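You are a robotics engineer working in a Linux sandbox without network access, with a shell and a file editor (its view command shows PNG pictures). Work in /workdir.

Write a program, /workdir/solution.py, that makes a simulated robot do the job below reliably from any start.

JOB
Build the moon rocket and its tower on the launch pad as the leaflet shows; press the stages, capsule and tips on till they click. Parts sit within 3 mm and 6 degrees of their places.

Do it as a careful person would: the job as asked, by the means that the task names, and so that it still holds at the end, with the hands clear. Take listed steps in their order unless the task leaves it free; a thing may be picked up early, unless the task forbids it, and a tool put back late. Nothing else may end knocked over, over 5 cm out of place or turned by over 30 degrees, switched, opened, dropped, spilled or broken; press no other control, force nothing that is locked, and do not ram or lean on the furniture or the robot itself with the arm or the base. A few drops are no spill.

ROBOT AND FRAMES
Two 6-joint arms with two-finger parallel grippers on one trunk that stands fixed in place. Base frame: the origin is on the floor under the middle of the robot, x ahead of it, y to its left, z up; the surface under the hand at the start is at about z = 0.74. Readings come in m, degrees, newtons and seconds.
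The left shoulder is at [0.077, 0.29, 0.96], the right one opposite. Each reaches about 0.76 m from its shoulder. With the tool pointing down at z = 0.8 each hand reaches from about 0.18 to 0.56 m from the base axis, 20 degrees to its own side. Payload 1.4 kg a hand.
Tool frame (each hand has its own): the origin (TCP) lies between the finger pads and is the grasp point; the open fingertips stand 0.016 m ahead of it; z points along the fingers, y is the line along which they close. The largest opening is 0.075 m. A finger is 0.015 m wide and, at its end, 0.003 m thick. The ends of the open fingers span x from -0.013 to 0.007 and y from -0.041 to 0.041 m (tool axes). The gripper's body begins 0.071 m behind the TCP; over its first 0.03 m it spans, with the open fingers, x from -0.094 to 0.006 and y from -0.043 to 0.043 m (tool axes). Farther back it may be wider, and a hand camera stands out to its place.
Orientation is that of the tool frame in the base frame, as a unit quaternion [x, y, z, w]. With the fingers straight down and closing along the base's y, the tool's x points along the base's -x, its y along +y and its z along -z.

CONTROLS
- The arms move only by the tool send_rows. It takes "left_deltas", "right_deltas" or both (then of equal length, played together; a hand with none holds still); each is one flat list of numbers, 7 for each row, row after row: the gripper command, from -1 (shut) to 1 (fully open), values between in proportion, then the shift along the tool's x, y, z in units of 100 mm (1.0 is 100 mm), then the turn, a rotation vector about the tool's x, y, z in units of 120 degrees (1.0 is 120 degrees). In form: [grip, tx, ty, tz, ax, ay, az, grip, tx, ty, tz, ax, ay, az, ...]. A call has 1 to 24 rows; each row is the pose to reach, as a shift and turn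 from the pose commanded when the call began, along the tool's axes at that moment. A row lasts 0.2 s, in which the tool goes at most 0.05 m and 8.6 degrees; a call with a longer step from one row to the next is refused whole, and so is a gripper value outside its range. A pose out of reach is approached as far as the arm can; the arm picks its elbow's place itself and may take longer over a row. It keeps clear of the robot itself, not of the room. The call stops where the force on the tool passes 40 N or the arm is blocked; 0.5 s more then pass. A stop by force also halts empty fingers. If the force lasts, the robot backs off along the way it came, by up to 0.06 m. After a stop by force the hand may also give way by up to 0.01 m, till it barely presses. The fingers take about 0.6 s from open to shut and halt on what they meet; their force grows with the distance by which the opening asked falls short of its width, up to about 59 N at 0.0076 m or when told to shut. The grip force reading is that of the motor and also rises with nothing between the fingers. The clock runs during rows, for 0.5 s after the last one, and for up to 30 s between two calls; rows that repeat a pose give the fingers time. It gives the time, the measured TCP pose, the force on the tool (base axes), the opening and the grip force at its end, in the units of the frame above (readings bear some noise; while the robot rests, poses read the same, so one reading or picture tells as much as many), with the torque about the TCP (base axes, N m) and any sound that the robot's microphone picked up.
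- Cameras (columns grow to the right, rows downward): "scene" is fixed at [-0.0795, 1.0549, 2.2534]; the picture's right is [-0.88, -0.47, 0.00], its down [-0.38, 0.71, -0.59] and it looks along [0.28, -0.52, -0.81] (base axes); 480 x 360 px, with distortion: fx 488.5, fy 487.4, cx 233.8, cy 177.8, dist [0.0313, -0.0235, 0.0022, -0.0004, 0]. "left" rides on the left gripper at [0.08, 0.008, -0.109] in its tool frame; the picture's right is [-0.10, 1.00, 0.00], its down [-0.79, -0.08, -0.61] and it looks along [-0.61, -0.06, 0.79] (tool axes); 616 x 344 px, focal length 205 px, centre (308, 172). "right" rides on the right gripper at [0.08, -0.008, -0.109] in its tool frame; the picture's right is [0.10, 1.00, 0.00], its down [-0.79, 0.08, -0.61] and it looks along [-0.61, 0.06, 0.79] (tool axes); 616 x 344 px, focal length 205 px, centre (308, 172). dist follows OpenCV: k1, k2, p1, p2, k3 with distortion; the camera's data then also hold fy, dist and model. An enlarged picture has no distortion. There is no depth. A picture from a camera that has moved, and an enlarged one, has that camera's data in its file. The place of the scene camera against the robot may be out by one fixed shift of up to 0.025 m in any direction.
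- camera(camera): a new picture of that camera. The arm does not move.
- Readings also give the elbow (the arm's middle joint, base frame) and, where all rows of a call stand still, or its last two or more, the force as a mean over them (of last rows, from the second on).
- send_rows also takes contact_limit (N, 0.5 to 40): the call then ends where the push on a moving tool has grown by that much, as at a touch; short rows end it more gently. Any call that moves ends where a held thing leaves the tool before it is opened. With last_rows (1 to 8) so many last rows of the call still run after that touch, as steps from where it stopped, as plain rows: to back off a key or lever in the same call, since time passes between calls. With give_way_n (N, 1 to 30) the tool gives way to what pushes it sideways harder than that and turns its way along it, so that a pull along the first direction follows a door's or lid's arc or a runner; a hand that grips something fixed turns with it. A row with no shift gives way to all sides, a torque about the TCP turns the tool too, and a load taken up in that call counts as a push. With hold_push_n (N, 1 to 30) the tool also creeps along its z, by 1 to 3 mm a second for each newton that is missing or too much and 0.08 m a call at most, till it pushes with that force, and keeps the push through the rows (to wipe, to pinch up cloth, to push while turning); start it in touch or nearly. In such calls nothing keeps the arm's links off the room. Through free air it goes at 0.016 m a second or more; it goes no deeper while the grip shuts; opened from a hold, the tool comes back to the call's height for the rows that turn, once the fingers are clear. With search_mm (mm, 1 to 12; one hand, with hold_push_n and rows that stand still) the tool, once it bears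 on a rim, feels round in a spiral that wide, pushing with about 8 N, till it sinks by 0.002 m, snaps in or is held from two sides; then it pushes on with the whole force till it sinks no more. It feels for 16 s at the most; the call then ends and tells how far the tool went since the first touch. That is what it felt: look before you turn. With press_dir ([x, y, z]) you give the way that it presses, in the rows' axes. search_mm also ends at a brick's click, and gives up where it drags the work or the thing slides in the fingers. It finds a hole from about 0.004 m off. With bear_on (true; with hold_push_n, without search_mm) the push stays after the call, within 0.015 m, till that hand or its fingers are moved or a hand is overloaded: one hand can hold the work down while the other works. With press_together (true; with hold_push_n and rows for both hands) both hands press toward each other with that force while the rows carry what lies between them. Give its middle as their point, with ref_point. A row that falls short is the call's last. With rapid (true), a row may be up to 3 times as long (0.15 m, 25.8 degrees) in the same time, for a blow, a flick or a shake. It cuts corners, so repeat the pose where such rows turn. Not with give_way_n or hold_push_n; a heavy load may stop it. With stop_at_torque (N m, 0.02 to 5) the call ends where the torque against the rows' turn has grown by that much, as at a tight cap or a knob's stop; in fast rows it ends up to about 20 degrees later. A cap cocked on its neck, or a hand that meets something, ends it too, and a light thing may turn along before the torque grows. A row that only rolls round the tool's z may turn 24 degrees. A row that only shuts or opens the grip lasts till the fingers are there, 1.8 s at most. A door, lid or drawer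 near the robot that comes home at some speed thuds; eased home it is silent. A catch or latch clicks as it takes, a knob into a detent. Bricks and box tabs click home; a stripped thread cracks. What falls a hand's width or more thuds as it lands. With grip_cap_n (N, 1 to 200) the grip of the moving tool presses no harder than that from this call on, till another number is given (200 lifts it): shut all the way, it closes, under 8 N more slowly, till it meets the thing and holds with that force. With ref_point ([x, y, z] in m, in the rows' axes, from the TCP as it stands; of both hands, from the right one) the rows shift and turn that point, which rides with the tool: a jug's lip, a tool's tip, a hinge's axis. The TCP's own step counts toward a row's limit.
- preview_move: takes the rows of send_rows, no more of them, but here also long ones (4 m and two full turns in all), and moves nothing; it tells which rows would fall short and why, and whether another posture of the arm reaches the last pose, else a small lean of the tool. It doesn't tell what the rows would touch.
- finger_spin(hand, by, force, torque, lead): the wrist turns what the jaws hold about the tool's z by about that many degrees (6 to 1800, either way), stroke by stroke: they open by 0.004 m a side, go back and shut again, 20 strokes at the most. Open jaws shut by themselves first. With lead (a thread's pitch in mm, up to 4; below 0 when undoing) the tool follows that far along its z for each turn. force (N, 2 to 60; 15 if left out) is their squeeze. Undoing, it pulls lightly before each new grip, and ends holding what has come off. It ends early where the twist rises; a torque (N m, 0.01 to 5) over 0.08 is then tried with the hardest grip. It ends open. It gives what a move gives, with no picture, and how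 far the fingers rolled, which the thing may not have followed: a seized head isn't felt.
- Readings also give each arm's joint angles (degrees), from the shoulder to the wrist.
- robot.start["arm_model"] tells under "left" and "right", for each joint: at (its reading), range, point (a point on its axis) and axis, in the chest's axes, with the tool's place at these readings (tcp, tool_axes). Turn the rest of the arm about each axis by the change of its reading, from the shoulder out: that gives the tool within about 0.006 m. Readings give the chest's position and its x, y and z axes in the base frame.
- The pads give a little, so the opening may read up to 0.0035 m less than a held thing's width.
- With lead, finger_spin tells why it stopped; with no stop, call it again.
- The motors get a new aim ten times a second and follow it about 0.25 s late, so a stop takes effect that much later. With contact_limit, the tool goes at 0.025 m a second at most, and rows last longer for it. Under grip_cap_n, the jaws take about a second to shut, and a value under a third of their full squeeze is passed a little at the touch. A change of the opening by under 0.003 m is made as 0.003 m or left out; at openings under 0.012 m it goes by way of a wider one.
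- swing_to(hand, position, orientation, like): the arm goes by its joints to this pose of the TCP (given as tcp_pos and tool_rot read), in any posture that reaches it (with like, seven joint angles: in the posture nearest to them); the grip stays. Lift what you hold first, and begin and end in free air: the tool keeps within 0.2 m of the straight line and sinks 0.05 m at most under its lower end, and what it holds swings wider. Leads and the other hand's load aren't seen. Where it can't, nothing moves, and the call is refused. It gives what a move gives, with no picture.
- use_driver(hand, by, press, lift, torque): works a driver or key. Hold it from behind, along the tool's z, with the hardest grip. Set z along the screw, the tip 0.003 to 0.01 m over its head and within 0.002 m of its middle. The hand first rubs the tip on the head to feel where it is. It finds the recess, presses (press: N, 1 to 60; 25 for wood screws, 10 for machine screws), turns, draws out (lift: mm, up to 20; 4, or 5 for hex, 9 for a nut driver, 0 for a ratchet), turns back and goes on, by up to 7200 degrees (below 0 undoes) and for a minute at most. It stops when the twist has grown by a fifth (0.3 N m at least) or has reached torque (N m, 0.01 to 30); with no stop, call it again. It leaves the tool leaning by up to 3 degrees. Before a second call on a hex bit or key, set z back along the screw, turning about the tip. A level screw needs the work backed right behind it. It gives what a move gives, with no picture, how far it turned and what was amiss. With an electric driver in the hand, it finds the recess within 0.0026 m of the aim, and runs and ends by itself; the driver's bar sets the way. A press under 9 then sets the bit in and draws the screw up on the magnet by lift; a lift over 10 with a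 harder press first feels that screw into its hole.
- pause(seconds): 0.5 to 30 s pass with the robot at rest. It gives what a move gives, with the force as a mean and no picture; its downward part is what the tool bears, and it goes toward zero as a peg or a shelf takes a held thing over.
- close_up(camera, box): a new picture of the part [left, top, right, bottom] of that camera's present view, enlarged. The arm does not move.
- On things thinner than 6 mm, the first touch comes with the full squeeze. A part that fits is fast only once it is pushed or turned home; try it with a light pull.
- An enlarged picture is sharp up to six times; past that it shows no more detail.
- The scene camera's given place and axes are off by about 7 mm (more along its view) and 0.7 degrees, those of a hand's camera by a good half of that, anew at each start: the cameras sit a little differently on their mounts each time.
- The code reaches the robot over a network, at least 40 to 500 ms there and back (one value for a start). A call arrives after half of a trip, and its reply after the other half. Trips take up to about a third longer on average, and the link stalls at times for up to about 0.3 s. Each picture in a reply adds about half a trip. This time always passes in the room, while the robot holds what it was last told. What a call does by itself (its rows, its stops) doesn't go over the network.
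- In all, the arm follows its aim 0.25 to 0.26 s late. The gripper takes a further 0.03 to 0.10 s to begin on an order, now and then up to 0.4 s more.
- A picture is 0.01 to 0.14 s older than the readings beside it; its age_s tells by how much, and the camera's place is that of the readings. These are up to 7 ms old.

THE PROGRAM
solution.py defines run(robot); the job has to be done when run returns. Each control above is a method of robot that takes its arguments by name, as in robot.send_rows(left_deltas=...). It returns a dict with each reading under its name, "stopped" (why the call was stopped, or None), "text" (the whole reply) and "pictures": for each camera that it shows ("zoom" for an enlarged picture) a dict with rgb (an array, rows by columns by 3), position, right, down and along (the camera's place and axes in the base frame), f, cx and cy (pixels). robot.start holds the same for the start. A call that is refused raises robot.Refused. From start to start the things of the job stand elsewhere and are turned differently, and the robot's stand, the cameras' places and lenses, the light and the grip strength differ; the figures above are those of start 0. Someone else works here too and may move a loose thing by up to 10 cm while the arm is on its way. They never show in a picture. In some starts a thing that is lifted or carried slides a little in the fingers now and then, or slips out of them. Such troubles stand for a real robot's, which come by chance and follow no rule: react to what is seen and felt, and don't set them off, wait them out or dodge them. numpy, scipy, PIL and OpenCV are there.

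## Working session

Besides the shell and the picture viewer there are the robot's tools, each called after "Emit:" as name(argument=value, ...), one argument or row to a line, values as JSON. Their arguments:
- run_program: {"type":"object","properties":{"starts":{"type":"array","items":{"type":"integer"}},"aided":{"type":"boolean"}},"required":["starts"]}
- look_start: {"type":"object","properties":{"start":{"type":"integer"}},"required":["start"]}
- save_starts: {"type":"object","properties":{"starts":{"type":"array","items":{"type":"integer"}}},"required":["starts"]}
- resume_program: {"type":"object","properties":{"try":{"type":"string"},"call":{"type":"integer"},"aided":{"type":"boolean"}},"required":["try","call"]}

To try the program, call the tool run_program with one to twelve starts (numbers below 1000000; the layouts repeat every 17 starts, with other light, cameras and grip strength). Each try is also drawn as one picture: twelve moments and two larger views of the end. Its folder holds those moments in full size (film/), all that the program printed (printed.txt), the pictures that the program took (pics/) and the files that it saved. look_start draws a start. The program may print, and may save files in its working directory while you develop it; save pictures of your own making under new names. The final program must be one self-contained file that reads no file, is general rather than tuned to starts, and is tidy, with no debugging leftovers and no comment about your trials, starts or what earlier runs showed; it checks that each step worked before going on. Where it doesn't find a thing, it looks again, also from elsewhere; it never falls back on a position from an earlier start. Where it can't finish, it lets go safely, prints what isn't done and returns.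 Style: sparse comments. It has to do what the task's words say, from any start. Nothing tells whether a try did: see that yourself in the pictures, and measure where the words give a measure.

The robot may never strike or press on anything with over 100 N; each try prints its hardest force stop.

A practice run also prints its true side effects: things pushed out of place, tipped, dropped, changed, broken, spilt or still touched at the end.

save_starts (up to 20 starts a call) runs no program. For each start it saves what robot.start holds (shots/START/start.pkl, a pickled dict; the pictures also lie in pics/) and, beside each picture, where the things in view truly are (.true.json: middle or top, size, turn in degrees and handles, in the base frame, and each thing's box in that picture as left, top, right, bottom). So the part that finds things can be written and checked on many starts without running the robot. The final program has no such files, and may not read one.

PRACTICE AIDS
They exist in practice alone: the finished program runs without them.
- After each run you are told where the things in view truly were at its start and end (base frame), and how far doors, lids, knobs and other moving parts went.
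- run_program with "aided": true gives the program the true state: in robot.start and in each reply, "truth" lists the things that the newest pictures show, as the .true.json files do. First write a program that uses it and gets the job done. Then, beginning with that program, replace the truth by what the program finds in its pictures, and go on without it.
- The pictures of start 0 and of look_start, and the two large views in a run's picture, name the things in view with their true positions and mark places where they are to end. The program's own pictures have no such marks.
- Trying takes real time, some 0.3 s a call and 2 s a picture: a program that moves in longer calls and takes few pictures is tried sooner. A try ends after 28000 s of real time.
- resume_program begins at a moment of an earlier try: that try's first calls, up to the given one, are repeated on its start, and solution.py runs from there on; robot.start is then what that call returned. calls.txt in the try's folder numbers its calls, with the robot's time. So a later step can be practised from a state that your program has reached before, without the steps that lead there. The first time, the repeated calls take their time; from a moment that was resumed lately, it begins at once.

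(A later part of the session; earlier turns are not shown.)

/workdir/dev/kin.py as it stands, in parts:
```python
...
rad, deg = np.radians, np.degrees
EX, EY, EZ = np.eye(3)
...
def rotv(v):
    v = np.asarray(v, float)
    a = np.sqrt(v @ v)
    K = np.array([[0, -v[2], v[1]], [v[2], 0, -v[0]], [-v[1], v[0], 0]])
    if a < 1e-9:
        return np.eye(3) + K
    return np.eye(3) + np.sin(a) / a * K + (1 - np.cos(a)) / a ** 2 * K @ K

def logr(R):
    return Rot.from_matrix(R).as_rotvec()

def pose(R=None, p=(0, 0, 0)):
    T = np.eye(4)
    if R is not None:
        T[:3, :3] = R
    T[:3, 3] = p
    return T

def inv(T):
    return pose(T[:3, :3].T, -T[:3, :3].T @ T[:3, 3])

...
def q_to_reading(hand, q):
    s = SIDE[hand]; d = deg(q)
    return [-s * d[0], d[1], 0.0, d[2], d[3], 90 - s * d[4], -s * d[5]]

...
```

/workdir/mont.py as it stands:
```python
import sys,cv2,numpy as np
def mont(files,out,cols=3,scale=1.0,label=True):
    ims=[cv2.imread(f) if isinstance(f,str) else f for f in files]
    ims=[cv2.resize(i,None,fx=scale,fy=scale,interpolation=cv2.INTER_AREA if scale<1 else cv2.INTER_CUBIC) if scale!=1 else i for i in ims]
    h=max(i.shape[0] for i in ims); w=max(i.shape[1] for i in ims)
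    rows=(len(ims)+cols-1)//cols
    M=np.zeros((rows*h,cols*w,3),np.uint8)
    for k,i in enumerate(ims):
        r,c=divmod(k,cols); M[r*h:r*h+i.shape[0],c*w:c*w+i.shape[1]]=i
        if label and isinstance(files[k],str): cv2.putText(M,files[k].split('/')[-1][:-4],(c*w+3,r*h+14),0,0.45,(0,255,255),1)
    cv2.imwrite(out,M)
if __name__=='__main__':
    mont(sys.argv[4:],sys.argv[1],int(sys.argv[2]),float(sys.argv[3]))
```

View /workdir/pics/a.png

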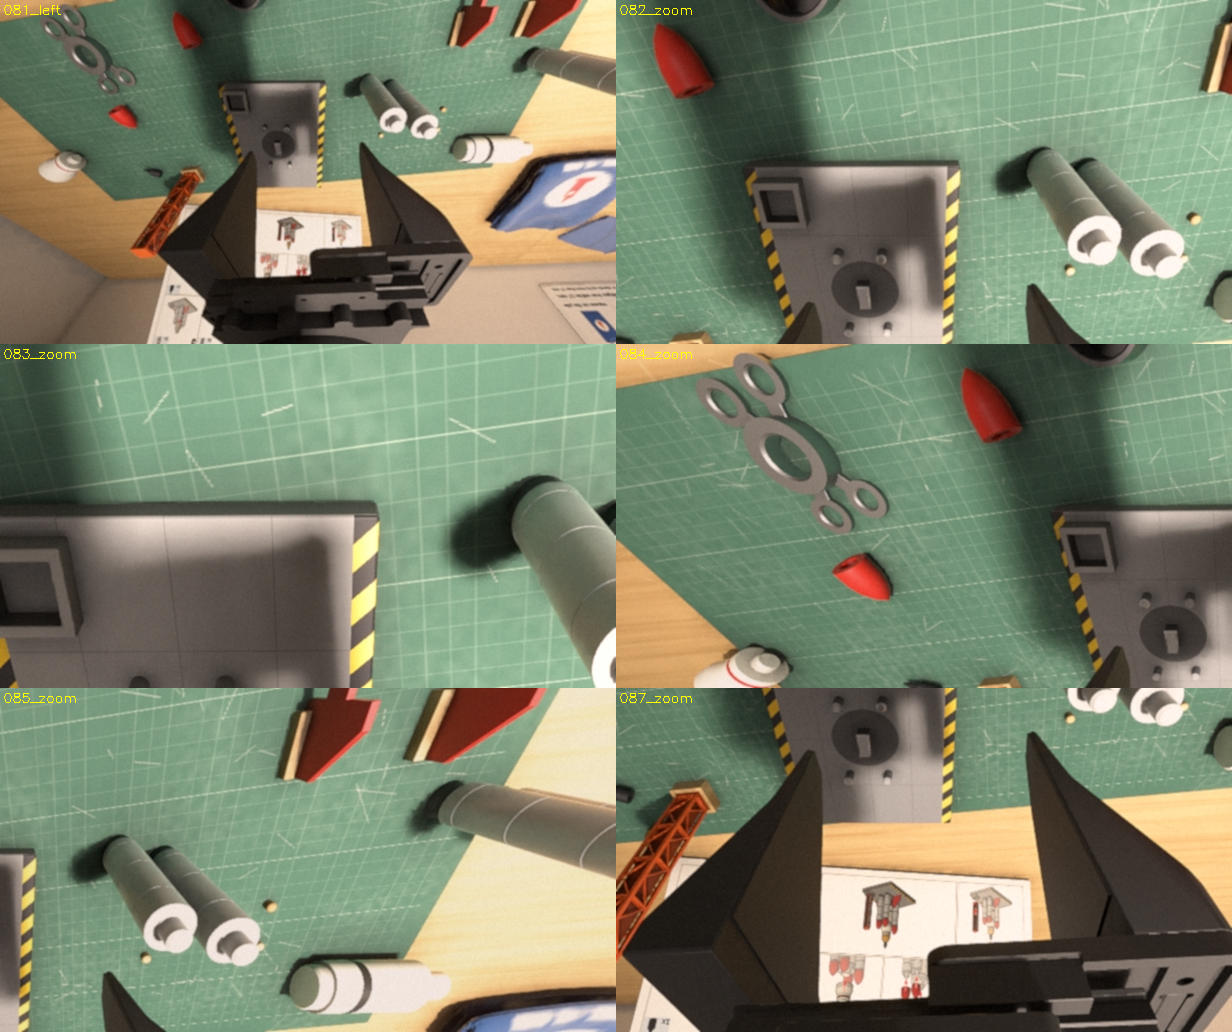

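```bash
cd /workdir/dev; cat > vis.py <<'EOF'
import cv2
from kin import *

MAT_Z = 0.748

class View:
    """A picture with its pinhole and the camera's pose T (camera to world)."""
    def __init__(self, pic, T=None):
        self.rgb = np.ascontiguousarray(pic['rgb'])
        self.f, self.c = float(pic['f']), np.array([pic['cx'], pic['cy']], float) - 0.5
        U, _, Vt = np.linalg.svd(np.c_[pic['right'], pic['down'], pic['along']])
        self.T_read = pose(U @ Vt, pic['position'])
        self.T = self.T_read.copy() if T is None else T
        self.h, self.w = self.rgb.shape[:2]

    def pix(self, Pc):
        return Pc[..., :2] / np.maximum(Pc[..., 2:], 1e-3) * self.f + self.c

    def project(self, P):
        return self.pix((np.asarray(P) - self.T[:3, 3]) @ self.T[:3, :3])

    def rays(self, uv):
        uv = np.asarray(uv, float)
        return np.concatenate([(uv - self.c) / self.f, np.ones(uv.shape[:-1] + (1,))], -1)

    def on_plane(self, uv, z):
        d = self.rays(uv) @ self.T[:3, :3].T
        return self.T[:3, 3] + d * ((z - self.T[2, 3]) / d[..., 2:])


def green_mask(rgb):
    f = cv2.GaussianBlur(rgb, (0, 0), 1.5).astype(np.float32) + 4
    r, g, b = f[..., 0], f[..., 1], f[..., 2]
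    return (g > 1.1 * r) & (g > 0.98 * b) & (g > 25)


def ridge_points(view, sigma=1.1):
    g = np.log(view.rgb.astype(np.float32) @ np.float32([0.45, 0.35, 0.2]) + 12)
    g = cv2.GaussianBlur(g, (0, 0), sigma)
    gy, gx = np.gradient(g)
    gxx = cv2.Sobel(g, cv2.CV_32F, 2, 0, ksize=3) / 4
    gyy = cv2.Sobel(g, cv2.CV_32F, 0, 2, ksize=3) / 4
    gxy = cv2.Sobel(g, cv2.CV_32F, 1, 1, ksize=3) / 4
    half = np.hypot((gxx - gyy) / 2, gxy)
    low = (gxx + gyy) / 2 - half
    ang = 0.5 * np.arctan2(-2 * gxy, gyy - gxx)
    nx, ny = np.cos(ang), np.sin(ang)
    t = -(gx * nx + gy * ny) / np.minimum(low, -1e-6)
    mask = cv2.erode(green_mask(view.rgb).astype(np.uint8), np.ones((5, 5), np.uint8)) > 0
    mask[:3] = mask[-3:] = mask[:, :3] = mask[:, -3:] = False
    ok = mask & (low < -0.004) & (np.abs(t) < 0.55) & (np.abs(low + 2 * half) < -0.6 * low)
    v, u = np.nonzero(ok)
    uv = np.c_[u + (t * nx)[ok], v + (t * ny)[ok]]
    a = view.rays(uv)
    b = np.c_[-ny[ok], nx[ok], np.zeros(len(u))]
    n = np.cross(a, b)
    return a, n / np.linalg.norm(n, axis=1)[:, None], -low[ok], np.full(len(u), view.f)


def grid_pose(views, T0, debug=False):
    """Camera pose from the mat's grid, whose lines are taken to lie at whole centimetres of x and y."""
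    ray, nrm, power, f = (np.concatenate(x) for x in zip(*[ridge_points(v) for v in views]))
    R, p = T0[:3, :3].copy(), T0[:3, 3].copy()
    d = ray @ R.T
    steep = -d[:, 2] / np.linalg.norm(d, axis=1)
    pitch_px = 0.01 * f * steep ** 2 / (p[2] - MAT_Z) * (ray ** 2).sum(1) ** 0.5
    keep = np.nonzero((steep > 0.2) & (pitch_px > 4))[0]
    if len(keep) < 300:
        return None
    keep = keep[np.argsort(-np.minimum(power[keep], np.percentile(power[keep], 60)) * np.random.default_rng(0).random(len(keep)))[:9000]]
    ray, nrm, power, f, pitch_px = ray[keep], nrm[keep], power[keep], f[keep], pitch_px[keep]
    idx = np.arange(len(ray))
    w0 = np.minimum(power / np.median(power), 3)
    for scale in (0.15, 0.12, 0.1, 0.08, 0.06, 0.05, 0.05, 0.04, 0.04, 0.04):
        n = nrm @ R.T
        axis = (np.abs(n[:, 0]) < np.abs(n[:, 1])).astype(int)
        along = np.eye(3)[1 - axis]
        e = (n * along).sum(1)
        J = np.cross(n, along)
        w = w0 / (1 + (e / scale) ** 2) ** 2
        R = rotv(-np.linalg.solve((J.T * w) @ J + 1e-3 * np.eye(3), J.T @ (w * e))) @ R
    good = np.abs(e) < 0.15
    ray, power, f, axis, w0, pitch_px = ray[good], power[good], f[good], axis[good], w0[good], pitch_px[good]
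    idx = np.arange(len(ray))
    if min((axis == 0).sum(), (axis == 1).sum()) < 100:
        return None
    d = ray @ R.T
    flat = d[:, :2] / -d[:, 2:]
    h0 = p[2] - MAT_Z
    wp = w0 * np.minimum(pitch_px, 12)
    sample = flat[::max(1, len(flat) // 150)]
    near = np.exp(-((flat[None] - sample[:, None]) ** 2).sum(2) * (h0 / 0.06) ** 2)
    dens = np.minimum(near @ (wp * (axis == 0)), near @ (wp * (axis == 1)))
    centre = sample[np.argmax(dens)]
    dist = np.linalg.norm(flat - centre, axis=1) * h0
    wl = wp * np.exp(-(dist / 0.06) ** 2)
    hs = h0 + np.arange(-0.035, 0.035, 0.001)
    coord = (flat - centre)[idx, axis]
    sel = wl > 0.02
    wave = np.exp(2j * np.pi * hs[:, None] * coord[sel] / 0.01) * wl[sel]
    S = np.stack([wave[:, axis[sel] == k].sum(1) for k in (0, 1)], 1)
    best = np.argmax(np.abs(S).sum(1))
    h = hs[best]
    at = p[:2] + centre * h
    shift = -np.angle(S[best]) / (2 * np.pi) * 0.01 - at
    p = np.r_[p[:2] + (shift + 0.005) % 0.01 - 0.005, MAT_Z + h]
    for reach in (0.05, 0.06, 0.08, 0.1, 0.13, 0.17, 0.22, 0.3, 1, 1, 1):
        d = ray @ R.T
        s = (MAT_Z - p[2]) / d[:, 2]
        X = p + d * s[:, None]
        x = X[idx, axis]
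        e = (x + 0.005) % 0.01 - 0.005
        g = np.eye(3)[axis] - EZ * (d[idx, axis] / d[:, 2])[:, None]
        J = np.c_[g, np.cross(X - p, g)]
        px = np.linalg.norm(g, axis=1) * s / f
        sig = np.minimum(0.0015, px * 0.7 + (0.0006 if reach < 1 else 0.00005))
        w = w0 * (dist < reach) / (1 + (e / sig) ** 2) ** 2 / px ** 2
        H = (J.T * w) @ J
        step = -np.linalg.solve(H + np.diag([1e2] * 3 + [1e3] * 3), J.T @ (w * e))
        p, R = p + step[:3], rotv(step[3:]) @ R
    inl = np.abs(e) < np.minimum(0.001, px + 0.0001)
    phase, contrast = [], []
    for k in (0, 1):
        line = np.round(x / 0.01).astype(int) % 5
        m = np.array([np.sum((power * inl * (axis == k))[line == i]) for i in range(5)])
        o = np.argsort(-m)
        phase.append(o[0]); contrast.append(m[o[0]] / (m[o[1]] + 1e-9))
    info = dict(share=np.average(inl, weights=w0), n=int(inl.sum()), phase=np.array(phase), contrast=np.array(contrast),
                sd=np.sqrt(np.diag(np.linalg.inv(H))), rms=np.sqrt(np.mean((e / px)[inl] ** 2)))
    return pose(R, p), info
EOF
cat > t1.py <<'EOF'
from vis import *
import pickle,time
np.set_printoptions(precision=2,suppress=True,linewidth=170)
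L=pickle.load(open('../runs/004_start9/log.pkl','rb'))
vs=[View(list(x['r']['pictures'].values())[0]) for x in L if x['tag'] in('cam','zoom')]
def t(vs,T0):
    t0=time.time(); o=grid_pose(vs,T0)
    if o is None: print(None); return
    T,i=o
    print((T[:3,3]-T0[:3,3])*1000,deg(logr(T[:3,:3]@T0[:3,:3].T)),'%.2f'%i['share'],i['n'],i['phase'],i['contrast'],i['sd'][:3]*1000,'%.2f'%i['rms'],'%.2fs'%(time.time()-t0))
for v in vs: t([v],v.T)
t(vs,vs[0].T)
for s in range(0,17):
    d=pickle.load(open(f'../shots/{s}/start.pkl','rb'))
    for h in ('left','right'):
        v=View(d['pictures'][h]); print(s,h[0],end=' '); t([v],v.T)
EOF
python3 t1.py
```

```text
[ -20.89 -134.09   -3.87] [-0.99 -2.19 -2.29] 0.84 2797 [2 0] [6.68 1.01] [0.47 0.25 0.19] 0.29 0.07s
[-32.26 -54.41  -4.58] [-1.   -2.39 -2.32] 0.97 6410 [1 3] [4.71 1.05] [0.13 0.09 0.06] 0.29 0.07s
[-22.06 -23.51  -4.29] [-1.07 -2.38 -2.33] 0.97 6536 [2 1] [2.58 1.2 ] [0.18 0.23 0.07] 0.34 0.07s
[-21.82 -63.72  -4.37] [-1.04 -2.34 -2.33] 0.96 5831 [2 2] [3.79 1.02] [0.15 0.1  0.14] 0.31 0.05s
[-52.2  -43.83  -4.51] [-1.02 -2.41 -2.33] 0.96 5856 [4 4] [3.97 1.06] [0.14 0.12 0.13] 0.29 0.06s
[-16.19 -26.32  -1.04] [-7.98 -6.03 -2.37] 0.31 838 [0 4] [1.64 1.26] [0.47 0.41 0.43] 0.48 0.03s
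[-22.11 -43.26  -4.5 ] [-1.04 -2.42 -2.36] 0.96 6726 [2 4] [6.42 1.06] [0.12 0.07 0.06] 0.29 0.11s
0 l [ -4.33  -9.45 -48.01] [-8.19  1.27 -0.73] 0.31 186 [3 1] [1.12 1.07] [4.18 2.09 2.07] 0.29 0.02s
0 r [13.66 39.12 -1.65] [ 2.19 -0.1  -4.33] 0.79 242 [3 1] [1.52 1.08] [7.27 4.89 4.33] 0.22 0.01s
1 l [-38.12  51.79  -2.16] [ 1.86  1.67 -4.58] 0.67 878 [1 2] [3.9  1.13] [1.32 0.7  0.53] 0.30 0.02s
1 r [34.11 41.97 -4.  ] [-0.15  0.79 -2.29] 0.82 825 [3 0] [6.63 1.13] [1.17 0.96 0.79] 0.26 0.02s
2 l [ -9.38 -60.48 -12.65] [-3.23 -4.79  0.81] 0.79 1199 [1 1] [3.29 1.71] [0.95 0.51 0.56] 0.25 0.02s
2 r [ 24.02  -1.58 -56.62] [  5.12 -16.34   1.24] 0.31 143 [0 2] [1.1  1.08] [1.98 2.04 2.32] 0.28 0.01s
3 l None
3 r [  0.65 -22.9   19.56] [13.55 -7.84  3.32] 0.27 250 [4 2] [1.26 1.14] [2.04 1.48 1.82] 0.26 0.02s
4 l [ 63.21 -16.88  19.31] [-6.03  7.83 -0.42] 0.62 279 [2 3] [4.6  1.31] [3.36 2.53 2.65] 0.26 0.01s
4 r [  4.24 -14.7   -8.1 ] [  4.57 -17.06   1.33] 0.24 180 [1 4] [1.53 1.05] [1.5  2.18 2.43] 0.21 0.02s
5 l [ 18.27  11.95 -42.05] [-7.98 -0.44 -2.24] 0.32 131 [3 3] [1.77 3.11] [4.24 2.95 3.26] 0.29 0.01s
5 r [15.46 40.98  4.85] [ 0.18 -0.12 -2.7 ] 0.85 1344 [1 1] [3.84 1.07] [1.04 0.9  0.89] 0.25 0.02s
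6 l [ 44.44 -60.7   -0.01] [-0.68  0.67 -1.52] 0.75 498 [4 2] [5.08 1.66] [1.61 1.5  1.33] 0.26 0.01s
6 r [44.97 60.63  6.5 ] [-0.65  4.58 -0.71] 0.86 1324 [4 3] [3.59 1.48] [1.26 0.87 0.79] 0.25 0.02s
7 l None
7 r [ -5.5    7.97 -18.82] [  2.14 -20.3    0.1 ] 0.30 154 [3 4] [1.16 1.26] [2.14 2.33 2.84] 0.20 0.01s
8 l [  3.84 -51.71  -1.08] [ 1.88  0.83 -0.42] 0.78 971 [0 3] [3.79 1.47] [1.02 0.67 0.52] 0.26 0.02s
8 r [ -9.82   5.19 -51.09] [  5.48 -13.67  -0.24] 0.30 222 [4 0] [1.08 1.28] [2.38 2.9  2.32] 0.23 0.01s
9 l [-21.73 -37.3   -5.25] [-11.72  -6.58  -2.15] 0.33 254 [0 2] [1.1  1.75] [3.78 1.52 1.9 ] 0.28 0.02s
9 r None
10 l [-9.83  9.88 43.83] [-8.17 -0.17 -0.8 ] 0.29 275 [2 0] [1.16 1.41] [2.37 1.19 1.11] 0.25 0.02s
10 r [10.78 47.81 -6.83] [-2.11 -1.13 -0.35] 0.75 585 [1 2] [5.73 1.26] [1.5  1.35 0.86] 0.29 0.02s
11 l None
11 r None
12 l [ 14.47  19.16 -22.71] [-16.35 -16.41  -3.75] 0.40 110 [4 2] [1.72 1.45] [7.12 5.6  6.89] 0.20 0.01s
12 r None
13 l None
13 r None
14 l [ -1.36 -33.64  37.18] [-13.49   4.46  -1.45] 0.34 253 [3 0] [2.6  1.09] [2.28 1.48 2.06] 0.24 0.02s
14 r [38.29 67.58 -5.19] [ 0.47 -3.21  0.73] 0.80 825 [0 2] [3.36 1.27] [1.8  1.66 1.39] 0.24 0.02s
15 l None
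15 r [1.7  4.39 4.73] [  3.06 -21.93  -2.65] 0.23 247 [0 2] [1.08 1.32] [0.93 1.64 1.71] 0.20 0.02s
16 l [12.8  17.42 47.98] [-15.31  -0.26  -0.96] 0.26 214 [3 4] [1.12 1.05] [3.43 1.77 1.87] 0.24 0.02s
16 r [-7.41 18.29 29.83] [  4.32 -23.83   1.79] 0.32 70 [0 4] [1.13 1.35] [6.58 9.43 8.32] 0.15 0.01s
```

```bash
cd /workdir/dev; cat > tools.py <<'EOF'
from vis import *
import pickle,time,sys
sys.path.insert(0,'/workdir')
from mont import mont
np.set_printoptions(precision=2,suppress=True,linewidth=170)
def ortho(v,x0,x1,y0,y1,z,res):
    X,Y=np.meshgrid(np.arange(x1,x0,-res),np.arange(y1,y0,-res),indexing='ij')
    uv=v.project(np.stack([X,Y,X*0+z],-1)).astype(np.float32)
    return cv2.remap(v.rgb,uv[...,0],uv[...,1],cv2.INTER_CUBIC)[:,:,::-1].copy()
EOF
cat > t1.py <<'EOF'
from tools import *
L=pickle.load(open('../runs/004_start9/log.pkl','rb'))
vs=[View(list(x['r']['pictures'].values())[0]) for x in L if x['tag'] in('cam','zoom')]
T,i=grid_pose(vs,vs[0].T)
T[:2,3]=vs[0].T[:2,3]
M=0
for k in (0,3,4,1,2):
    v=vs[k]; v.T=T
    o=ortho(v,0.25,0.65,-0.1,0.6,MAT_Z,0.0005)
    M=np.where(o.sum(2,keepdims=True)>0,o,M)
cv2.imwrite('../pics/a.png',M.astype(np.uint8))
EOF
python3 t1.py
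```

```text
(no output)
```

View /workdir/pics/a.png

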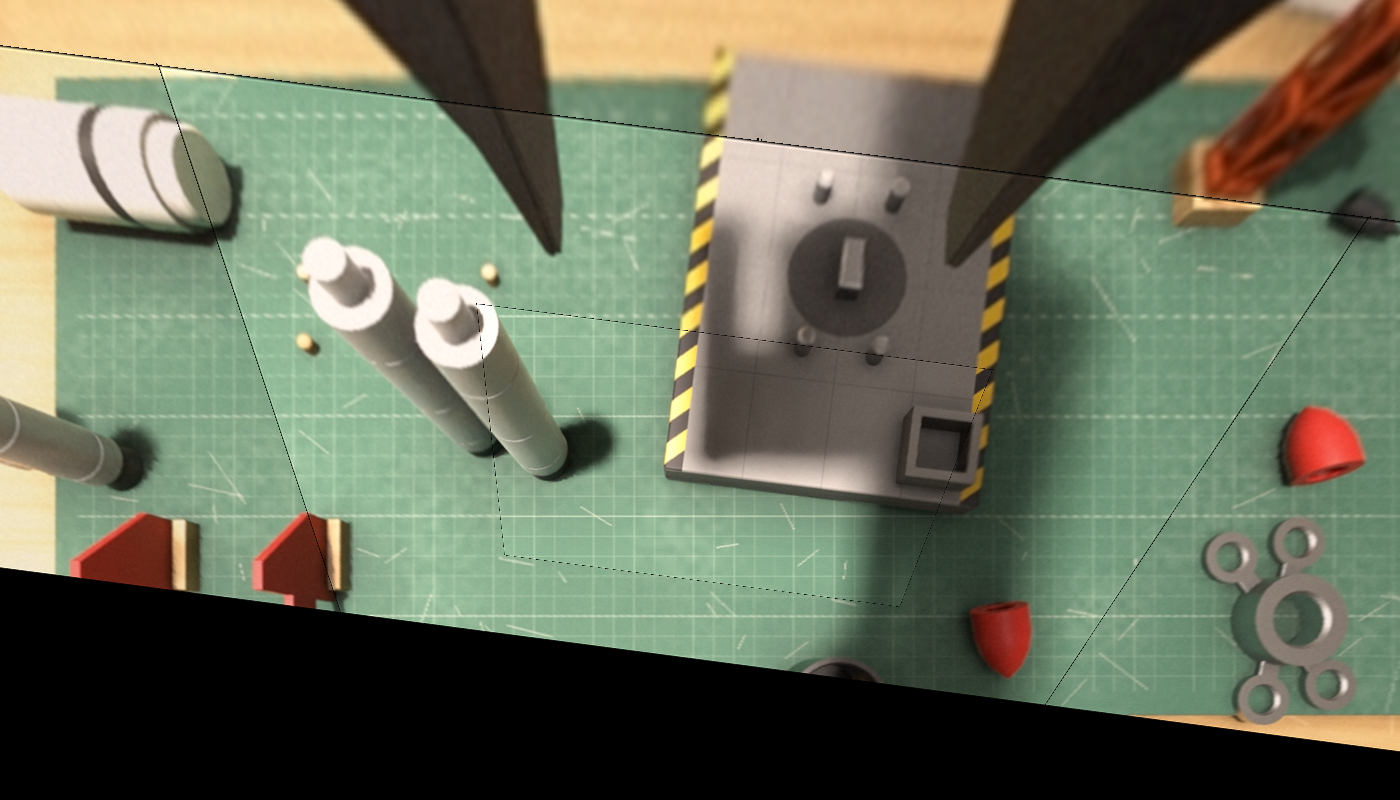

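```bash
cd /workdir/dev; python3 - <<'EOF'
s=open('vis.py').read()
s=s.replace("    inl = np.abs(e) <","    wrap = np.round((T0[:2, 3] - p[:2]) / 0.01) * 0.01\n    p[:2] += wrap\n    x = x + wrap[axis]\n    inl = np.abs(e) <")
open('vis.py','w').write(s)
EOF
cat > rob.py <<'EOF'
import pickle
from vis import *
np.set_printoptions(precision=2,suppress=True,linewidth=150)
DOWN=np.diag([-1.,1,-1])
class Rob:
    def __init__(s,robot):
        s.robot=robot; s.r=robot.start; s.log=[]
        s.cmd={h:tcp(s.r,h) for h in BASE}; s.grip={h:1.0 for h in BASE}
        s.X={h:inv(tcp(s.r,h))@View(s.r['pictures'][h]).T_read for h in BASE} if 'left' in s.r.get('pictures',{}) else None
        s.truth=s.r.get('truth')
    def rec(s,tag,**k):
        s.log.append(dict(tag=tag,r={a:b for a,b in s.r.items() if a not in('text','pictures')},cmd=dict(s.cmd),**k))
    def save(s): pickle.dump(s.log,open('log.pkl','wb'))
    def T(s,h): return tcp(s.r,h)
    def q(s,h): return ik(h,s.T(h))
    def swing(s,h,T):
        s.r=s.robot.swing_to(hand=h,position=[float(x) for x in T[:3,3]],orientation=[float(x) for x in Rot.from_matrix(T[:3,:3]).as_quat()],like=[float(x) for x in q_to_reading(h,ik(h,T))])
        s.cmd[h]=T
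    def rows(s,h,Ts,grip=None,**kw):
        if grip is not None: s.grip[h]=grip
        for i in range(0,len(Ts),24):
            rows=[]
            for T in Ts[i:i+24]:
                D=inv(s.cmd[h])@T
                rows+=[s.grip[h],*(D[:3,3]/0.1),*(deg(logr(D[:3,:3]))/120)]
            s.r=s.robot.send_rows(**{h+'_deltas':[float(x) for x in rows]},**kw)
            s.cmd[h]=T
            if s.r['stopped']: print('STOP',s.r['stopped']); break
        return s.r
    def line(s,h,T,step=0.04,n=1,**kw):
        A=s.cmd[h]; w=logr(A[:3,:3].T@T[:3,:3]); t=T[:3,3]-A[:3,3]
        n=max(n,int(np.ceil(max(np.linalg.norm(t)/step,deg(np.linalg.norm(w))/8))))
        return s.rows(h,[pose(A[:3,:3]@rotv(w*i/n),A[:3,3]+t*i/n) for i in range(1,n+1)],**kw)
    def joints(s,h,q,**kw):
        q0=ik(h,s.cmd[h])
        for n in range(1,200):
            Ts=[fk(h,q0+(q-q0)*i/n) for i in range(n+1)]
            if all(np.linalg.norm(a[:3,3]-b[:3,3])<0.045 and np.linalg.norm(logr(a[:3,:3].T@b[:3,:3]))<rad(8.3) for a,b in zip(Ts,Ts[1:])): break
        return s.rows(h,Ts[1:],**kw)
    def pic(s,h,centre=None,zoom=1):
        if zoom==1: r=s.robot.camera(camera=h); p=r['pictures'][h]
        else:
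            w,hh=(616/zoom,344/zoom) if h!='scene' else (480/zoom,360/zoom)
            W,H=(616,344) if h!='scene' else (480,360)
            u=np.clip(centre[0],w/2,W-w/2); v=np.clip(centre[1],hh/2,H-hh/2)
            r=s.robot.close_up(camera=h,box=[float(u-w/2),float(v-hh/2),float(u+w/2),float(v+hh/2)]); p=r['pictures']['zoom']
        if 'truth' in r: s.last_truth=r['truth']
        return p
    def pix(s,h,P,C=None):
        if C is None: C=s.T(h)@s.X[h]
        c=(np.asarray(P)-C[:3,3])@C[:3,:3]
        return c[...,:2]/np.maximum(c[...,2:],1e-3)*205+[308,172]
def hull_pts():
    return np.array([[0,0,0.016,1],[0.1,0,-0.11,1],[-0.1,0.1,-0.07,1],[-0.1,-0.1,-0.07,1],[0.01,0.1,-0.07,1],[0.01,-0.1,-0.07,1],[0,0.04,0.016,1],[0,-0.04,0.016,1]])
def high(h,q,zmin=0.93):
    P=(fk(h,q)@hull_pts().T).T
    return P[:,2].min()>zmin and P[:,0].max()<0.6 and P[:,0].min()>0.17 and (P[:,1]*SIDE[h]).min()>-0.15 and np.all(q>QMIN+0.08) and np.all(q<QMAX-0.08) and q[2]>rad(25)
EOF
cat > ../solution.py <<'EOF'
import sys
sys.path.insert(0,'/workdir/dev')
from rob import *
def run(robot):
    R=Rob(robot)
    rng=np.random.default_rng(1)
    th={t['name']:t for t in R.truth}
    tw=np.array(th['launch tower']['centre'])
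    R.swing('right',pose(DOWN,[0.25,-0.5,1.05]))
    for h in ('left','right'):
        R.swing(h,pose(DOWN,[0.3,0.3*SIDE[h],1.02]))
        k=0
        while k<30:
            q=rng.uniform(rad([-60,-30,30,-40,-40,-110]),rad([60,70,140,85,40,110]))
            if not high(h,q): continue
            q0=ik(h,R.cmd[h])
            if not all(high(h,q0+(q-q0)*a,0.925) for a in np.linspace(0,1,12)[1:]): continue
            C=fk(h,q)@R.X[h]
            if C[2,3]>1.12: continue
            G=np.stack(np.meshgrid(np.linspace(tw[0]-0.26,tw[0]+0.03,12),np.linspace(tw[1]-0.22,tw[1]+0.55,30),[MAT_Z]),-1).reshape(-1,3)
            uv=R.pix(h,G,C); d=np.linalg.norm(G-C[:3,3],axis=1)
            ok=(uv[:,0]>20)&(uv[:,0]<596)&(uv[:,1]>10)&(uv[:,1]<150)&((C[2,3]-MAT_Z)/d>0.6)
            if ok.sum()<70: continue
            R.joints(h,q); k+=1
            if R.r['stopped']: R.swing(h,R.T(h))
            c=np.average(uv[ok],axis=0,weights=d[ok]**-4)
            R.rec('look',h=h,pics=[R.pic(h,[c[0]-70,80],2.2),R.pic(h,[c[0]+120,80],2.2)])
        R.swing(h,pose(DOWN,[0.25,0.55*SIDE[h],1.05]))
    R.save()
EOF
```

```text
(no output)
```

Emit:
run_program(
  starts=[9,1,4],
  aided=true,
)

```text
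start 9: the program crashed; ended at 0 s after 1 calls; force stops 0; side effects: none; picture: runs/005_start9/film.png
truly, at the start (base frame, m): launch pad middle [0.499, 0.189, 0.764], turned 175.0 degrees; tail unit middle [0.298, 0.194, 0.772], turned 152.0 degrees; tail fin middle [0.353, 0.437, 0.775], turned -88.0 degrees; short booster pair middle [0.42, 0.348, 0.816], turned 162.0 degrees; tail fin middle [0.351, 0.512, 0.775], turned -88.0 degrees; short booster pair middle [0.406, 0.56, 0.816], turned -11.0 degrees; booster yoke middle [0.345, -0.034, 0.755], turned 14.0 degrees; launch tower middle [0.557, 0.008, 0.833], turned -88.0 degrees; first stage middle [0.538, 0.545, 0.77], turned 176.0 degrees; red booster tip middle [0.265, 0.01, 0.751], turned 81.0 degrees; red booster tip middle [0.381, -0.258, 0.751], turned 150.0 degrees; red booster tip middle [0.432, -0.041, 0.759], turned -35.0 degrees; red booster tip middle [0.33, 0.107, 0.759], turned 145.0 degrees; second stage middle [0.503, -0.202, 0.768], turned 163.0 degrees; crew capsule middle [0.61, -0.053, 0.765], turned 97.0 degrees; nose spike middle [0.542, -0.069, 0.755], turned -28.0 degrees
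truly, at the end (base frame, m): launch pad middle [0.499, 0.189, 0.764], turned 175.0 degrees; tail unit middle [0.298, 0.194, 0.772], turned 152.0 degrees; tail fin middle [0.353, 0.437, 0.775], turned -88.0 degrees; short booster pair middle [0.42, 0.348, 0.816], turned 162.0 degrees; tail fin middle [0.351, 0.512, 0.775], turned -88.0 degrees; short booster pair middle [0.406, 0.56, 0.816], turned -11.0 degrees; booster yoke middle [0.345, -0.034, 0.755], turned 14.0 degrees; launch tower middle [0.557, 0.008, 0.833], turned -88.0 degrees; first stage middle [0.538, 0.545, 0.77], turned 176.0 degrees; red booster tip middle [0.265, 0.01, 0.751], turned 81.0 degrees; red booster tip middle [0.381, -0.258, 0.751], turned 150.0 degrees; red booster tip middle [0.432, -0.041, 0.759], turned -35.0 degrees; red booster tip middle [0.33, 0.107, 0.759], turned 145.0 degrees; second stage middle [0.503, -0.202, 0.768], turned 163.0 degrees; crew capsule middle [0.61, -0.053, 0.765], turned 97.0 degrees; nose spike middle [0.542, -0.069, 0.755], turned -28.0 degrees
Traceback (most recent call last):
  File "solution.py", line 9, in run
    R.swing('right',pose(DOWN,[0.25,-0.5,1.05]))
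    ~~~~~~~^^^^^^^^^^^^^^^^^^^^^^^^^^^^^^^^^^^^^
  File "/workdir/dev/rob.py", line 17, in swing
    s.r=s.robot.swing_to(hand=h,position=[float(x) for x in T[:3,3]],orientation=[float(x) for x in Rot.from_matrix(T[:3,:3]).as_quat()],like=[float(x) for x in q_to_reading(h,ik(h,T))])
        ~~~~~~~~~~~~~~~~^^^^^^^^^^^^^^^^^^^^^^^^^^^^^^^^^^^^^^^^^^^^^^^^^^^^^^^^^^^^^^^^^^^^^^^^^^^^^^^^^^^^^^^^^^^^^^^^^^^^^^^^^^^^^^^^^^^^^^^^^^^^^^^^^^^^^^^^^^^^^^^^^^^^^^^^^^^^^^^^^^
Refused: it found no way there; nothing moved

start 1: the program crashed; ended at 0 s after 1 calls; force stops 0; side effects: none; picture: runs/005_start1/film.png
truly, at the start (base frame, m): launch pad middle [0.422, 0.15, 0.764], turned -90.0 degrees; tail unit middle [0.308, 0.283, 0.772], turned -93.0 degrees; tail fin middle [0.322, 0.41, 0.775], turned -90.0 degrees; short booster pair middle [0.399, 0.34, 0.816], turned 21.0 degrees; tail fin middle [0.322, 0.485, 0.775], turned -90.0 degrees; short booster pair middle [0.494, 0.415, 0.816], turned -11.0 degrees; booster yoke middle [0.275, 0.059, 0.755], turned 142.0 degrees; launch tower middle [0.512, -0.025, 0.833], turned -90.0 degrees; first stage middle [0.404, 0.459, 0.77], turned -170.0 degrees; red booster tip middle [0.535, 0.029, 0.759], turned -7.0 degrees; red booster tip middle [0.462, -0.108, 0.759], turned 142.0 degrees; red booster tip middle [0.528, 0.127, 0.759], turned -120.0 degrees; red booster tip middle [0.275, -0.105, 0.759], turned 153.0 degrees; second stage middle [0.511, -0.233, 0.768], turned -35.0 degrees; crew capsule middle [0.262, 0.166, 0.765], turned -108.0 degrees; nose spike middle [0.324, -0.085, 0.755], turned -27.0 degrees
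truly, at the end (base frame, m): launch pad middle [0.422, 0.15, 0.764], turned -90.0 degrees; tail unit middle [0.308, 0.283, 0.772], turned -93.0 degrees; tail fin middle [0.322, 0.41, 0.775], turned -90.0 degrees; short booster pair middle [0.399, 0.34, 0.816], turned 21.0 degrees; tail fin middle [0.322, 0.485, 0.775], turned -90.0 degrees; short booster pair middle [0.494, 0.415, 0.816], turned -11.0 degrees; booster yoke middle [0.275, 0.059, 0.755], turned 142.0 degrees; launch tower middle [0.512, -0.025, 0.833], turned -90.0 degrees; first stage middle [0.404, 0.459, 0.77], turned -170.0 degrees; red booster tip middle [0.535, 0.029, 0.759], turned -7.0 degrees; red booster tip middle [0.462, -0.108, 0.759], turned 142.0 degrees; red booster tip middle [0.528, 0.127, 0.759], turned -120.0 degrees; red booster tip middle [0.275, -0.105, 0.759], turned 153.0 degrees; second stage middle [0.511, -0.233, 0.768], turned -35.0 degrees; crew capsule middle [0.262, 0.166, 0.765], turned -108.0 degrees; nose spike middle [0.324, -0.085, 0.755], turned -27.0 degrees
Traceback (most recent call last):
  File "solution.py", line 9, in run
    R.swing('right',pose(DOWN,[0.25,-0.5,1.05]))
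    ~~~~~~~^^^^^^^^^^^^^^^^^^^^^^^^^^^^^^^^^^^^^
  File "/workdir/dev/rob.py", line 17, in swing
    s.r=s.robot.swing_to(hand=h,position=[float(x) for x in T[:3,3]],orientation=[float(x) for x in Rot.from_matrix(T[:3,:3]).as_quat()],like=[float(x) for x in q_to_reading(h,ik(h,T))])
        ~~~~~~~~~~~~~~~~^^^^^^^^^^^^^^^^^^^^^^^^^^^^^^^^^^^^^^^^^^^^^^^^^^^^^^^^^^^^^^^^^^^^^^^^^^^^^^^^^^^^^^^^^^^^^^^^^^^^^^^^^^^^^^^^^^^^^^^^^^^^^^^^^^^^^^^^^^^^^^^^^^^^^^^^^^^^^^^^^^
Refused: it found no way there; nothing moved

start 4: the program crashed; ended at 0 s after 1 calls; force stops 0; side effects: none; picture: runs/005_start4/film.png
truly, at the start (base frame, m): launch pad middle [0.412, 0.013, 0.764], turned -12.0 degrees; tail unit middle [0.594, 0.13, 0.772], turned 108.0 degrees; tail fin middle [0.376, 0.251, 0.775], turned -90.0 degrees; short booster pair middle [0.321, 0.2, 0.816], turned 174.0 degrees; tail fin middle [0.376, 0.326, 0.775], turned -90.0 degrees; short booster pair middle [0.596, 0.272, 0.816], turned 177.0 degrees; booster yoke middle [0.315, -0.165, 0.755], turned 128.0 degrees; launch tower middle [0.569, -0.183, 0.833], turned -90.0 degrees; first stage middle [0.472, 0.342, 0.77], turned 157.0 degrees; red booster tip middle [0.455, -0.224, 0.759], turned -50.0 degrees; red booster tip middle [0.421, -0.406, 0.759], turned -43.0 degrees; red booster tip middle [0.621, -0.295, 0.759], turned 38.0 degrees; red booster tip middle [0.356, -0.399, 0.759], turned 172.0 degrees; second stage middle [0.586, 0.01, 0.768], turned -66.0 degrees; crew capsule middle [0.293, -0.407, 0.761], turned 125.0 degrees; nose spike middle [0.322, -0.355, 0.755], turned 169.0 degrees
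truly, at the end (base frame, m): launch pad middle [0.412, 0.013, 0.764], turned -12.0 degrees; tail unit middle [0.594, 0.13, 0.772], turned 108.0 degrees; tail fin middle [0.376, 0.251, 0.775], turned -90.0 degrees; short booster pair middle [0.321, 0.2, 0.816], turned 174.0 degrees; tail fin middle [0.376, 0.326, 0.775], turned -90.0 degrees; short booster pair middle [0.596, 0.272, 0.816], turned 177.0 degrees; booster yoke middle [0.315, -0.165, 0.755], turned 128.0 degrees; launch tower middle [0.569, -0.183, 0.833], turned -90.0 degrees; first stage middle [0.472, 0.342, 0.77], turned 157.0 degrees; red booster tip middle [0.455, -0.224, 0.759], turned -50.0 degrees; red booster tip middle [0.421, -0.406, 0.759], turned -43.0 degrees; red booster tip middle [0.621, -0.295, 0.759], turned 38.0 degrees; red booster tip middle [0.356, -0.399, 0.759], turned 172.0 degrees; second stage middle [0.586, 0.01, 0.768], turned -66.0 degrees; crew capsule middle [0.293, -0.407, 0.761], turned 125.0 degrees; nose spike middle [0.322, -0.355, 0.755], turned 169.0 degrees
Traceback (most recent call last):
  File "solution.py", line 9, in run
    R.swing('right',pose(DOWN,[0.25,-0.5,1.05]))
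    ~~~~~~~^^^^^^^^^^^^^^^^^^^^^^^^^^^^^^^^^^^^^
  File "/workdir/dev/rob.py", line 17, in swing
    s.r=s.robot.swing_to(hand=h,position=[float(x) for x in T[:3,3]],orientation=[float(x) for x in Rot.from_matrix(T[:3,:3]).as_quat()],like=[float(x) for x in q_to_reading(h,ik(h,T))])
        ~~~~~~~~~~~~~~~~^^^^^^^^^^^^^^^^^^^^^^^^^^^^^^^^^^^^^^^^^^^^^^^^^^^^^^^^^^^^^^^^^^^^^^^^^^^^^^^^^^^^^^^^^^^^^^^^^^^^^^^^^^^^^^^^^^^^^^^^^^^^^^^^^^^^^^^^^^^^^^^^^^^^^^^^^^^^^^^^^^
Refused: it found no way there; nothing moved
```

```bash
cd /workdir; ls runs; ls -la --time-style=full-iso runs/00[567]*/log.pkl runs/00[567]*/solution.py; df -h /workdir | tail -1
```

```text
002_start9
003_start9
004_start9
005_start1
005_start4
005_start9
-rw-r--r-- 1 agent agent 1319 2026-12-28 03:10:39.758944800 +0000 runs/005_start1/solution.py
-rw-r--r-- 1 agent agent 1319 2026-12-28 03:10:39.584543770 +0000 runs/005_start4/solution.py
-rw-r--r-- 1 agent agent 1319 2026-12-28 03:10:39.965918428 +0000 runs/005_start9/solution.py
/dev/vda        252G  1.4G   80G   2% /ls: cannot access 'runs/00[567]*/log.pkl': No such file or directory
```

```bash
cd /workdir/dev; python3 -c "
from rob import *
print(deg(ik('right',pose(DOWN,[0.25,-0.5,1.05]))))
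print(fk('right',rad([-50,0,85,70,0,0])))"
cd ..; python3 - <<'EOF'
s=open('solution.py').read()
s=s.replace("R.swing('right',pose(DOWN,[0.25,-0.5,1.05]))","R.joints('right',rad([-50,0,85,70,0,0]))")
s=s.replace("R.swing(h,pose(DOWN,[0.3,0.3*SIDE[h],1.02]))","R.joints(h,rad([0,10,85,75,0,0]))")
s=s.replace("R.swing(h,pose(DOWN,[0.25,0.55*SIDE[h],1.05]))","R.joints(h,rad([50*SIDE[h],0,85,70,0,0]))")
open('solution.py','w').write(s)
EOF
```

```text
[-40.52   9.94  77.65  92.41  -0.   -40.52]
[[-0.58  0.77  0.27  0.27]
 [ 0.69  0.64 -0.32 -0.55]
 [-0.42  0.   -0.91  1.07]
 [ 0.    0.    0.    1.  ]]
```

Emit:
run_program(
  starts=[9,1,4],
  aided=true,
)

```text
start 9: the program ran to its end; ended at 291 s after 186 calls; force stops 0; side effects: none; picture: runs/006_start9/film.png
truly, at the start (base frame, m): launch pad middle [0.499, 0.189, 0.764], turned 175.0 degrees; tail unit middle [0.298, 0.194, 0.772], turned 152.0 degrees; tail fin middle [0.353, 0.437, 0.775], turned -88.0 degrees; short booster pair middle [0.42, 0.348, 0.816], turned 162.0 degrees; tail fin middle [0.351, 0.512, 0.775], turned -88.0 degrees; short booster pair middle [0.406, 0.56, 0.816], turned -11.0 degrees; booster yoke middle [0.345, -0.034, 0.755], turned 14.0 degrees; launch tower middle [0.557, 0.008, 0.833], turned -88.0 degrees; first stage middle [0.538, 0.545, 0.77], turned 176.0 degrees; red booster tip middle [0.265, 0.01, 0.751], turned 81.0 degrees; red booster tip middle [0.381, -0.258, 0.751], turned 150.0 degrees; red booster tip middle [0.432, -0.041, 0.759], turned -35.0 degrees; red booster tip middle [0.33, 0.107, 0.759], turned 145.0 degrees; second stage middle [0.503, -0.202, 0.768], turned 163.0 degrees; crew capsule middle [0.61, -0.053, 0.765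], turned 97.0 degrees; nose spike middle [0.542, -0.069, 0.755], turned -28.0 degrees
truly, at the end (base frame, m): launch pad middle [0.499, 0.189, 0.764], turned 175.0 degrees; tail unit middle [0.298, 0.194, 0.772], turned 152.0 degrees; tail fin middle [0.353, 0.437, 0.775], turned -88.0 degrees; short booster pair middle [0.42, 0.348, 0.816], turned 162.0 degrees; tail fin middle [0.351, 0.512, 0.775], turned -88.0 degrees; short booster pair middle [0.406, 0.56, 0.816], turned -11.0 degrees; booster yoke middle [0.345, -0.034, 0.755], turned 14.0 degrees; launch tower middle [0.557, 0.008, 0.833], turned -88.0 degrees; first stage middle [0.538, 0.545, 0.77], turned 176.0 degrees; red booster tip middle [0.265, 0.01, 0.751], turned 81.0 degrees; red booster tip middle [0.381, -0.258, 0.751], turned 150.0 degrees; red booster tip middle [0.432, -0.041, 0.759], turned -35.0 degrees; red booster tip middle [0.33, 0.107, 0.759], turned 145.0 degrees; second stage middle [0.503, -0.202, 0.768], turned 163.0 degrees; crew capsule middle [0.61, -0.053, 0.765], turned 97.0 degrees; nose spike middle [0.542, -0.069, 0.755], turned -28.0 degrees

start 1: the program ran to its end; ended at 215 s after 187 calls; force stops 0; side effects: none; picture: runs/006_start1/film.png
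truly, at the start (base frame, m): launch pad middle [0.422, 0.15, 0.764], turned -90.0 degrees; tail unit middle [0.308, 0.283, 0.772], turned -93.0 degrees; tail fin middle [0.322, 0.41, 0.775], turned -90.0 degrees; short booster pair middle [0.399, 0.34, 0.816], turned 21.0 degrees; tail fin middle [0.322, 0.485, 0.775], turned -90.0 degrees; short booster pair middle [0.494, 0.415, 0.816], turned -11.0 degrees; booster yoke middle [0.275, 0.059, 0.755], turned 142.0 degrees; launch tower middle [0.512, -0.025, 0.833], turned -90.0 degrees; first stage middle [0.404, 0.459, 0.77], turned -170.0 degrees; red booster tip middle [0.535, 0.029, 0.759], turned -7.0 degrees; red booster tip middle [0.462, -0.108, 0.759], turned 142.0 degrees; red booster tip middle [0.528, 0.127, 0.759], turned -120.0 degrees; red booster tip middle [0.275, -0.105, 0.759], turned 153.0 degrees; second stage middle [0.511, -0.233, 0.768], turned -35.0 degrees; crew capsule middle [0.262, 0.166, 0.765], turned -108.0 degrees; nose spike middle [0.324, -0.085, 0.755], turned -27.0 degrees
truly, at the end (base frame, m): launch pad middle [0.422, 0.15, 0.764], turned -90.0 degrees; tail unit middle [0.308, 0.283, 0.772], turned -93.0 degrees; tail fin middle [0.322, 0.41, 0.775], turned -90.0 degrees; short booster pair middle [0.399, 0.34, 0.816], turned 21.0 degrees; tail fin middle [0.322, 0.485, 0.775], turned -90.0 degrees; short booster pair middle [0.494, 0.415, 0.816], turned -11.0 degrees; booster yoke middle [0.275, 0.059, 0.755], turned 142.0 degrees; launch tower middle [0.512, -0.025, 0.833], turned -90.0 degrees; first stage middle [0.404, 0.459, 0.77], turned -170.0 degrees; red booster tip middle [0.462, -0.108, 0.759], turned 142.0 degrees; red booster tip middle [0.528,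 0.127, 0.759], turned -120.0 degrees; red booster tip middle [0.275, -0.105, 0.759], turned 153.0 degrees; second stage middle [0.511, -0.233, 0.768], turned -35.0 degrees; crew capsule middle [0.262, 0.166, 0.765], turned -108.0 degrees; nose spike middle [0.324, -0.085, 0.755], turned -27.0 degrees

start 4: the program ran to its end; ended at 260 s after 186 calls; force stops 0; side effects: none; picture: runs/006_start4/film.png
truly, at the start (base frame, m): launch pad middle [0.412, 0.013, 0.764], turned -12.0 degrees; tail unit middle [0.594, 0.13, 0.772], turned 108.0 degrees; tail fin middle [0.376, 0.251, 0.775], turned -90.0 degrees; short booster pair middle [0.321, 0.2, 0.816], turned 174.0 degrees; tail fin middle [0.376, 0.326, 0.775], turned -90.0 degrees; short booster pair middle [0.596, 0.272, 0.816], turned 177.0 degrees; booster yoke middle [0.315, -0.165, 0.755], turned 128.0 degrees; launch tower middle [0.569, -0.183, 0.833], turned -90.0 degrees; first stage middle [0.472, 0.342, 0.77], turned 157.0 degrees; red booster tip middle [0.455, -0.224, 0.759], turned -50.0 degrees; red booster tip middle [0.421, -0.406, 0.759], turned -43.0 degrees; red booster tip middle [0.621, -0.295, 0.759], turned 38.0 degrees; red booster tip middle [0.356, -0.399, 0.759], turned 172.0 degrees; second stage middle [0.586, 0.01, 0.768], turned -66.0 degrees; crew capsule middle [0.293, -0.407, 0.761], turned 125.0 degrees; nose spike middle [0.322, -0.355, 0.755], turned 169.0 degrees
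truly, at the end (base frame, m): launch pad middle [0.412, 0.013, 0.764], turned -12.0 degrees; tail unit middle [0.594, 0.13, 0.772], turned 108.0 degrees; tail fin middle [0.376, 0.251, 0.775], turned -90.0 degrees; short booster pair middle [0.321, 0.2, 0.816], turned 174.0 degrees; tail fin middle [0.376, 0.326, 0.775], turned -90.0 degrees; short booster pair middle [0.596, 0.272, 0.816], turned 177.0 degrees; booster yoke middle [0.315, -0.165, 0.755], turned 128.0 degrees; launch tower middle [0.569, -0.183, 0.833], turned -90.0 degrees; first stage middle [0.472, 0.342, 0.77], turned 157.0 degrees; red booster tip middle [0.455, -0.224, 0.759], turned -50.0 degrees; red booster tip middle [0.421, -0.406, 0.759], turned -43.0 degrees; red booster tip middle [0.621, -0.295, 0.759], turned 38.0 degrees; red booster tip middle [0.356, -0.399, 0.759], turned 172.0 degrees; second stage middle [0.586, 0.01, 0.768], turned -66.0 degrees; crew capsule middle [0.293, -0.407, 0.761], turned 125.0 degrees; nose spike middle [0.322, -0.355, 0.755], turned 169.0 degrees
```

```bash
cd /workdir; ls -la --time-style=full-iso runs/006*/log.pkl
```

```text
-rw-r--r-- 1 agent agent 76543380 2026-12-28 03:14:40.843523665 +0000 runs/006_start1/log.pkl
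-rw-r--r-- 1 agent agent 76543380 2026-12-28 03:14:51.599524180 +0000 runs/006_start4/log.pkl
-rw-r--r-- 1 agent agent 76543380 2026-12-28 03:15:49.943526969 +0000 runs/006_start9/log.pkl
```

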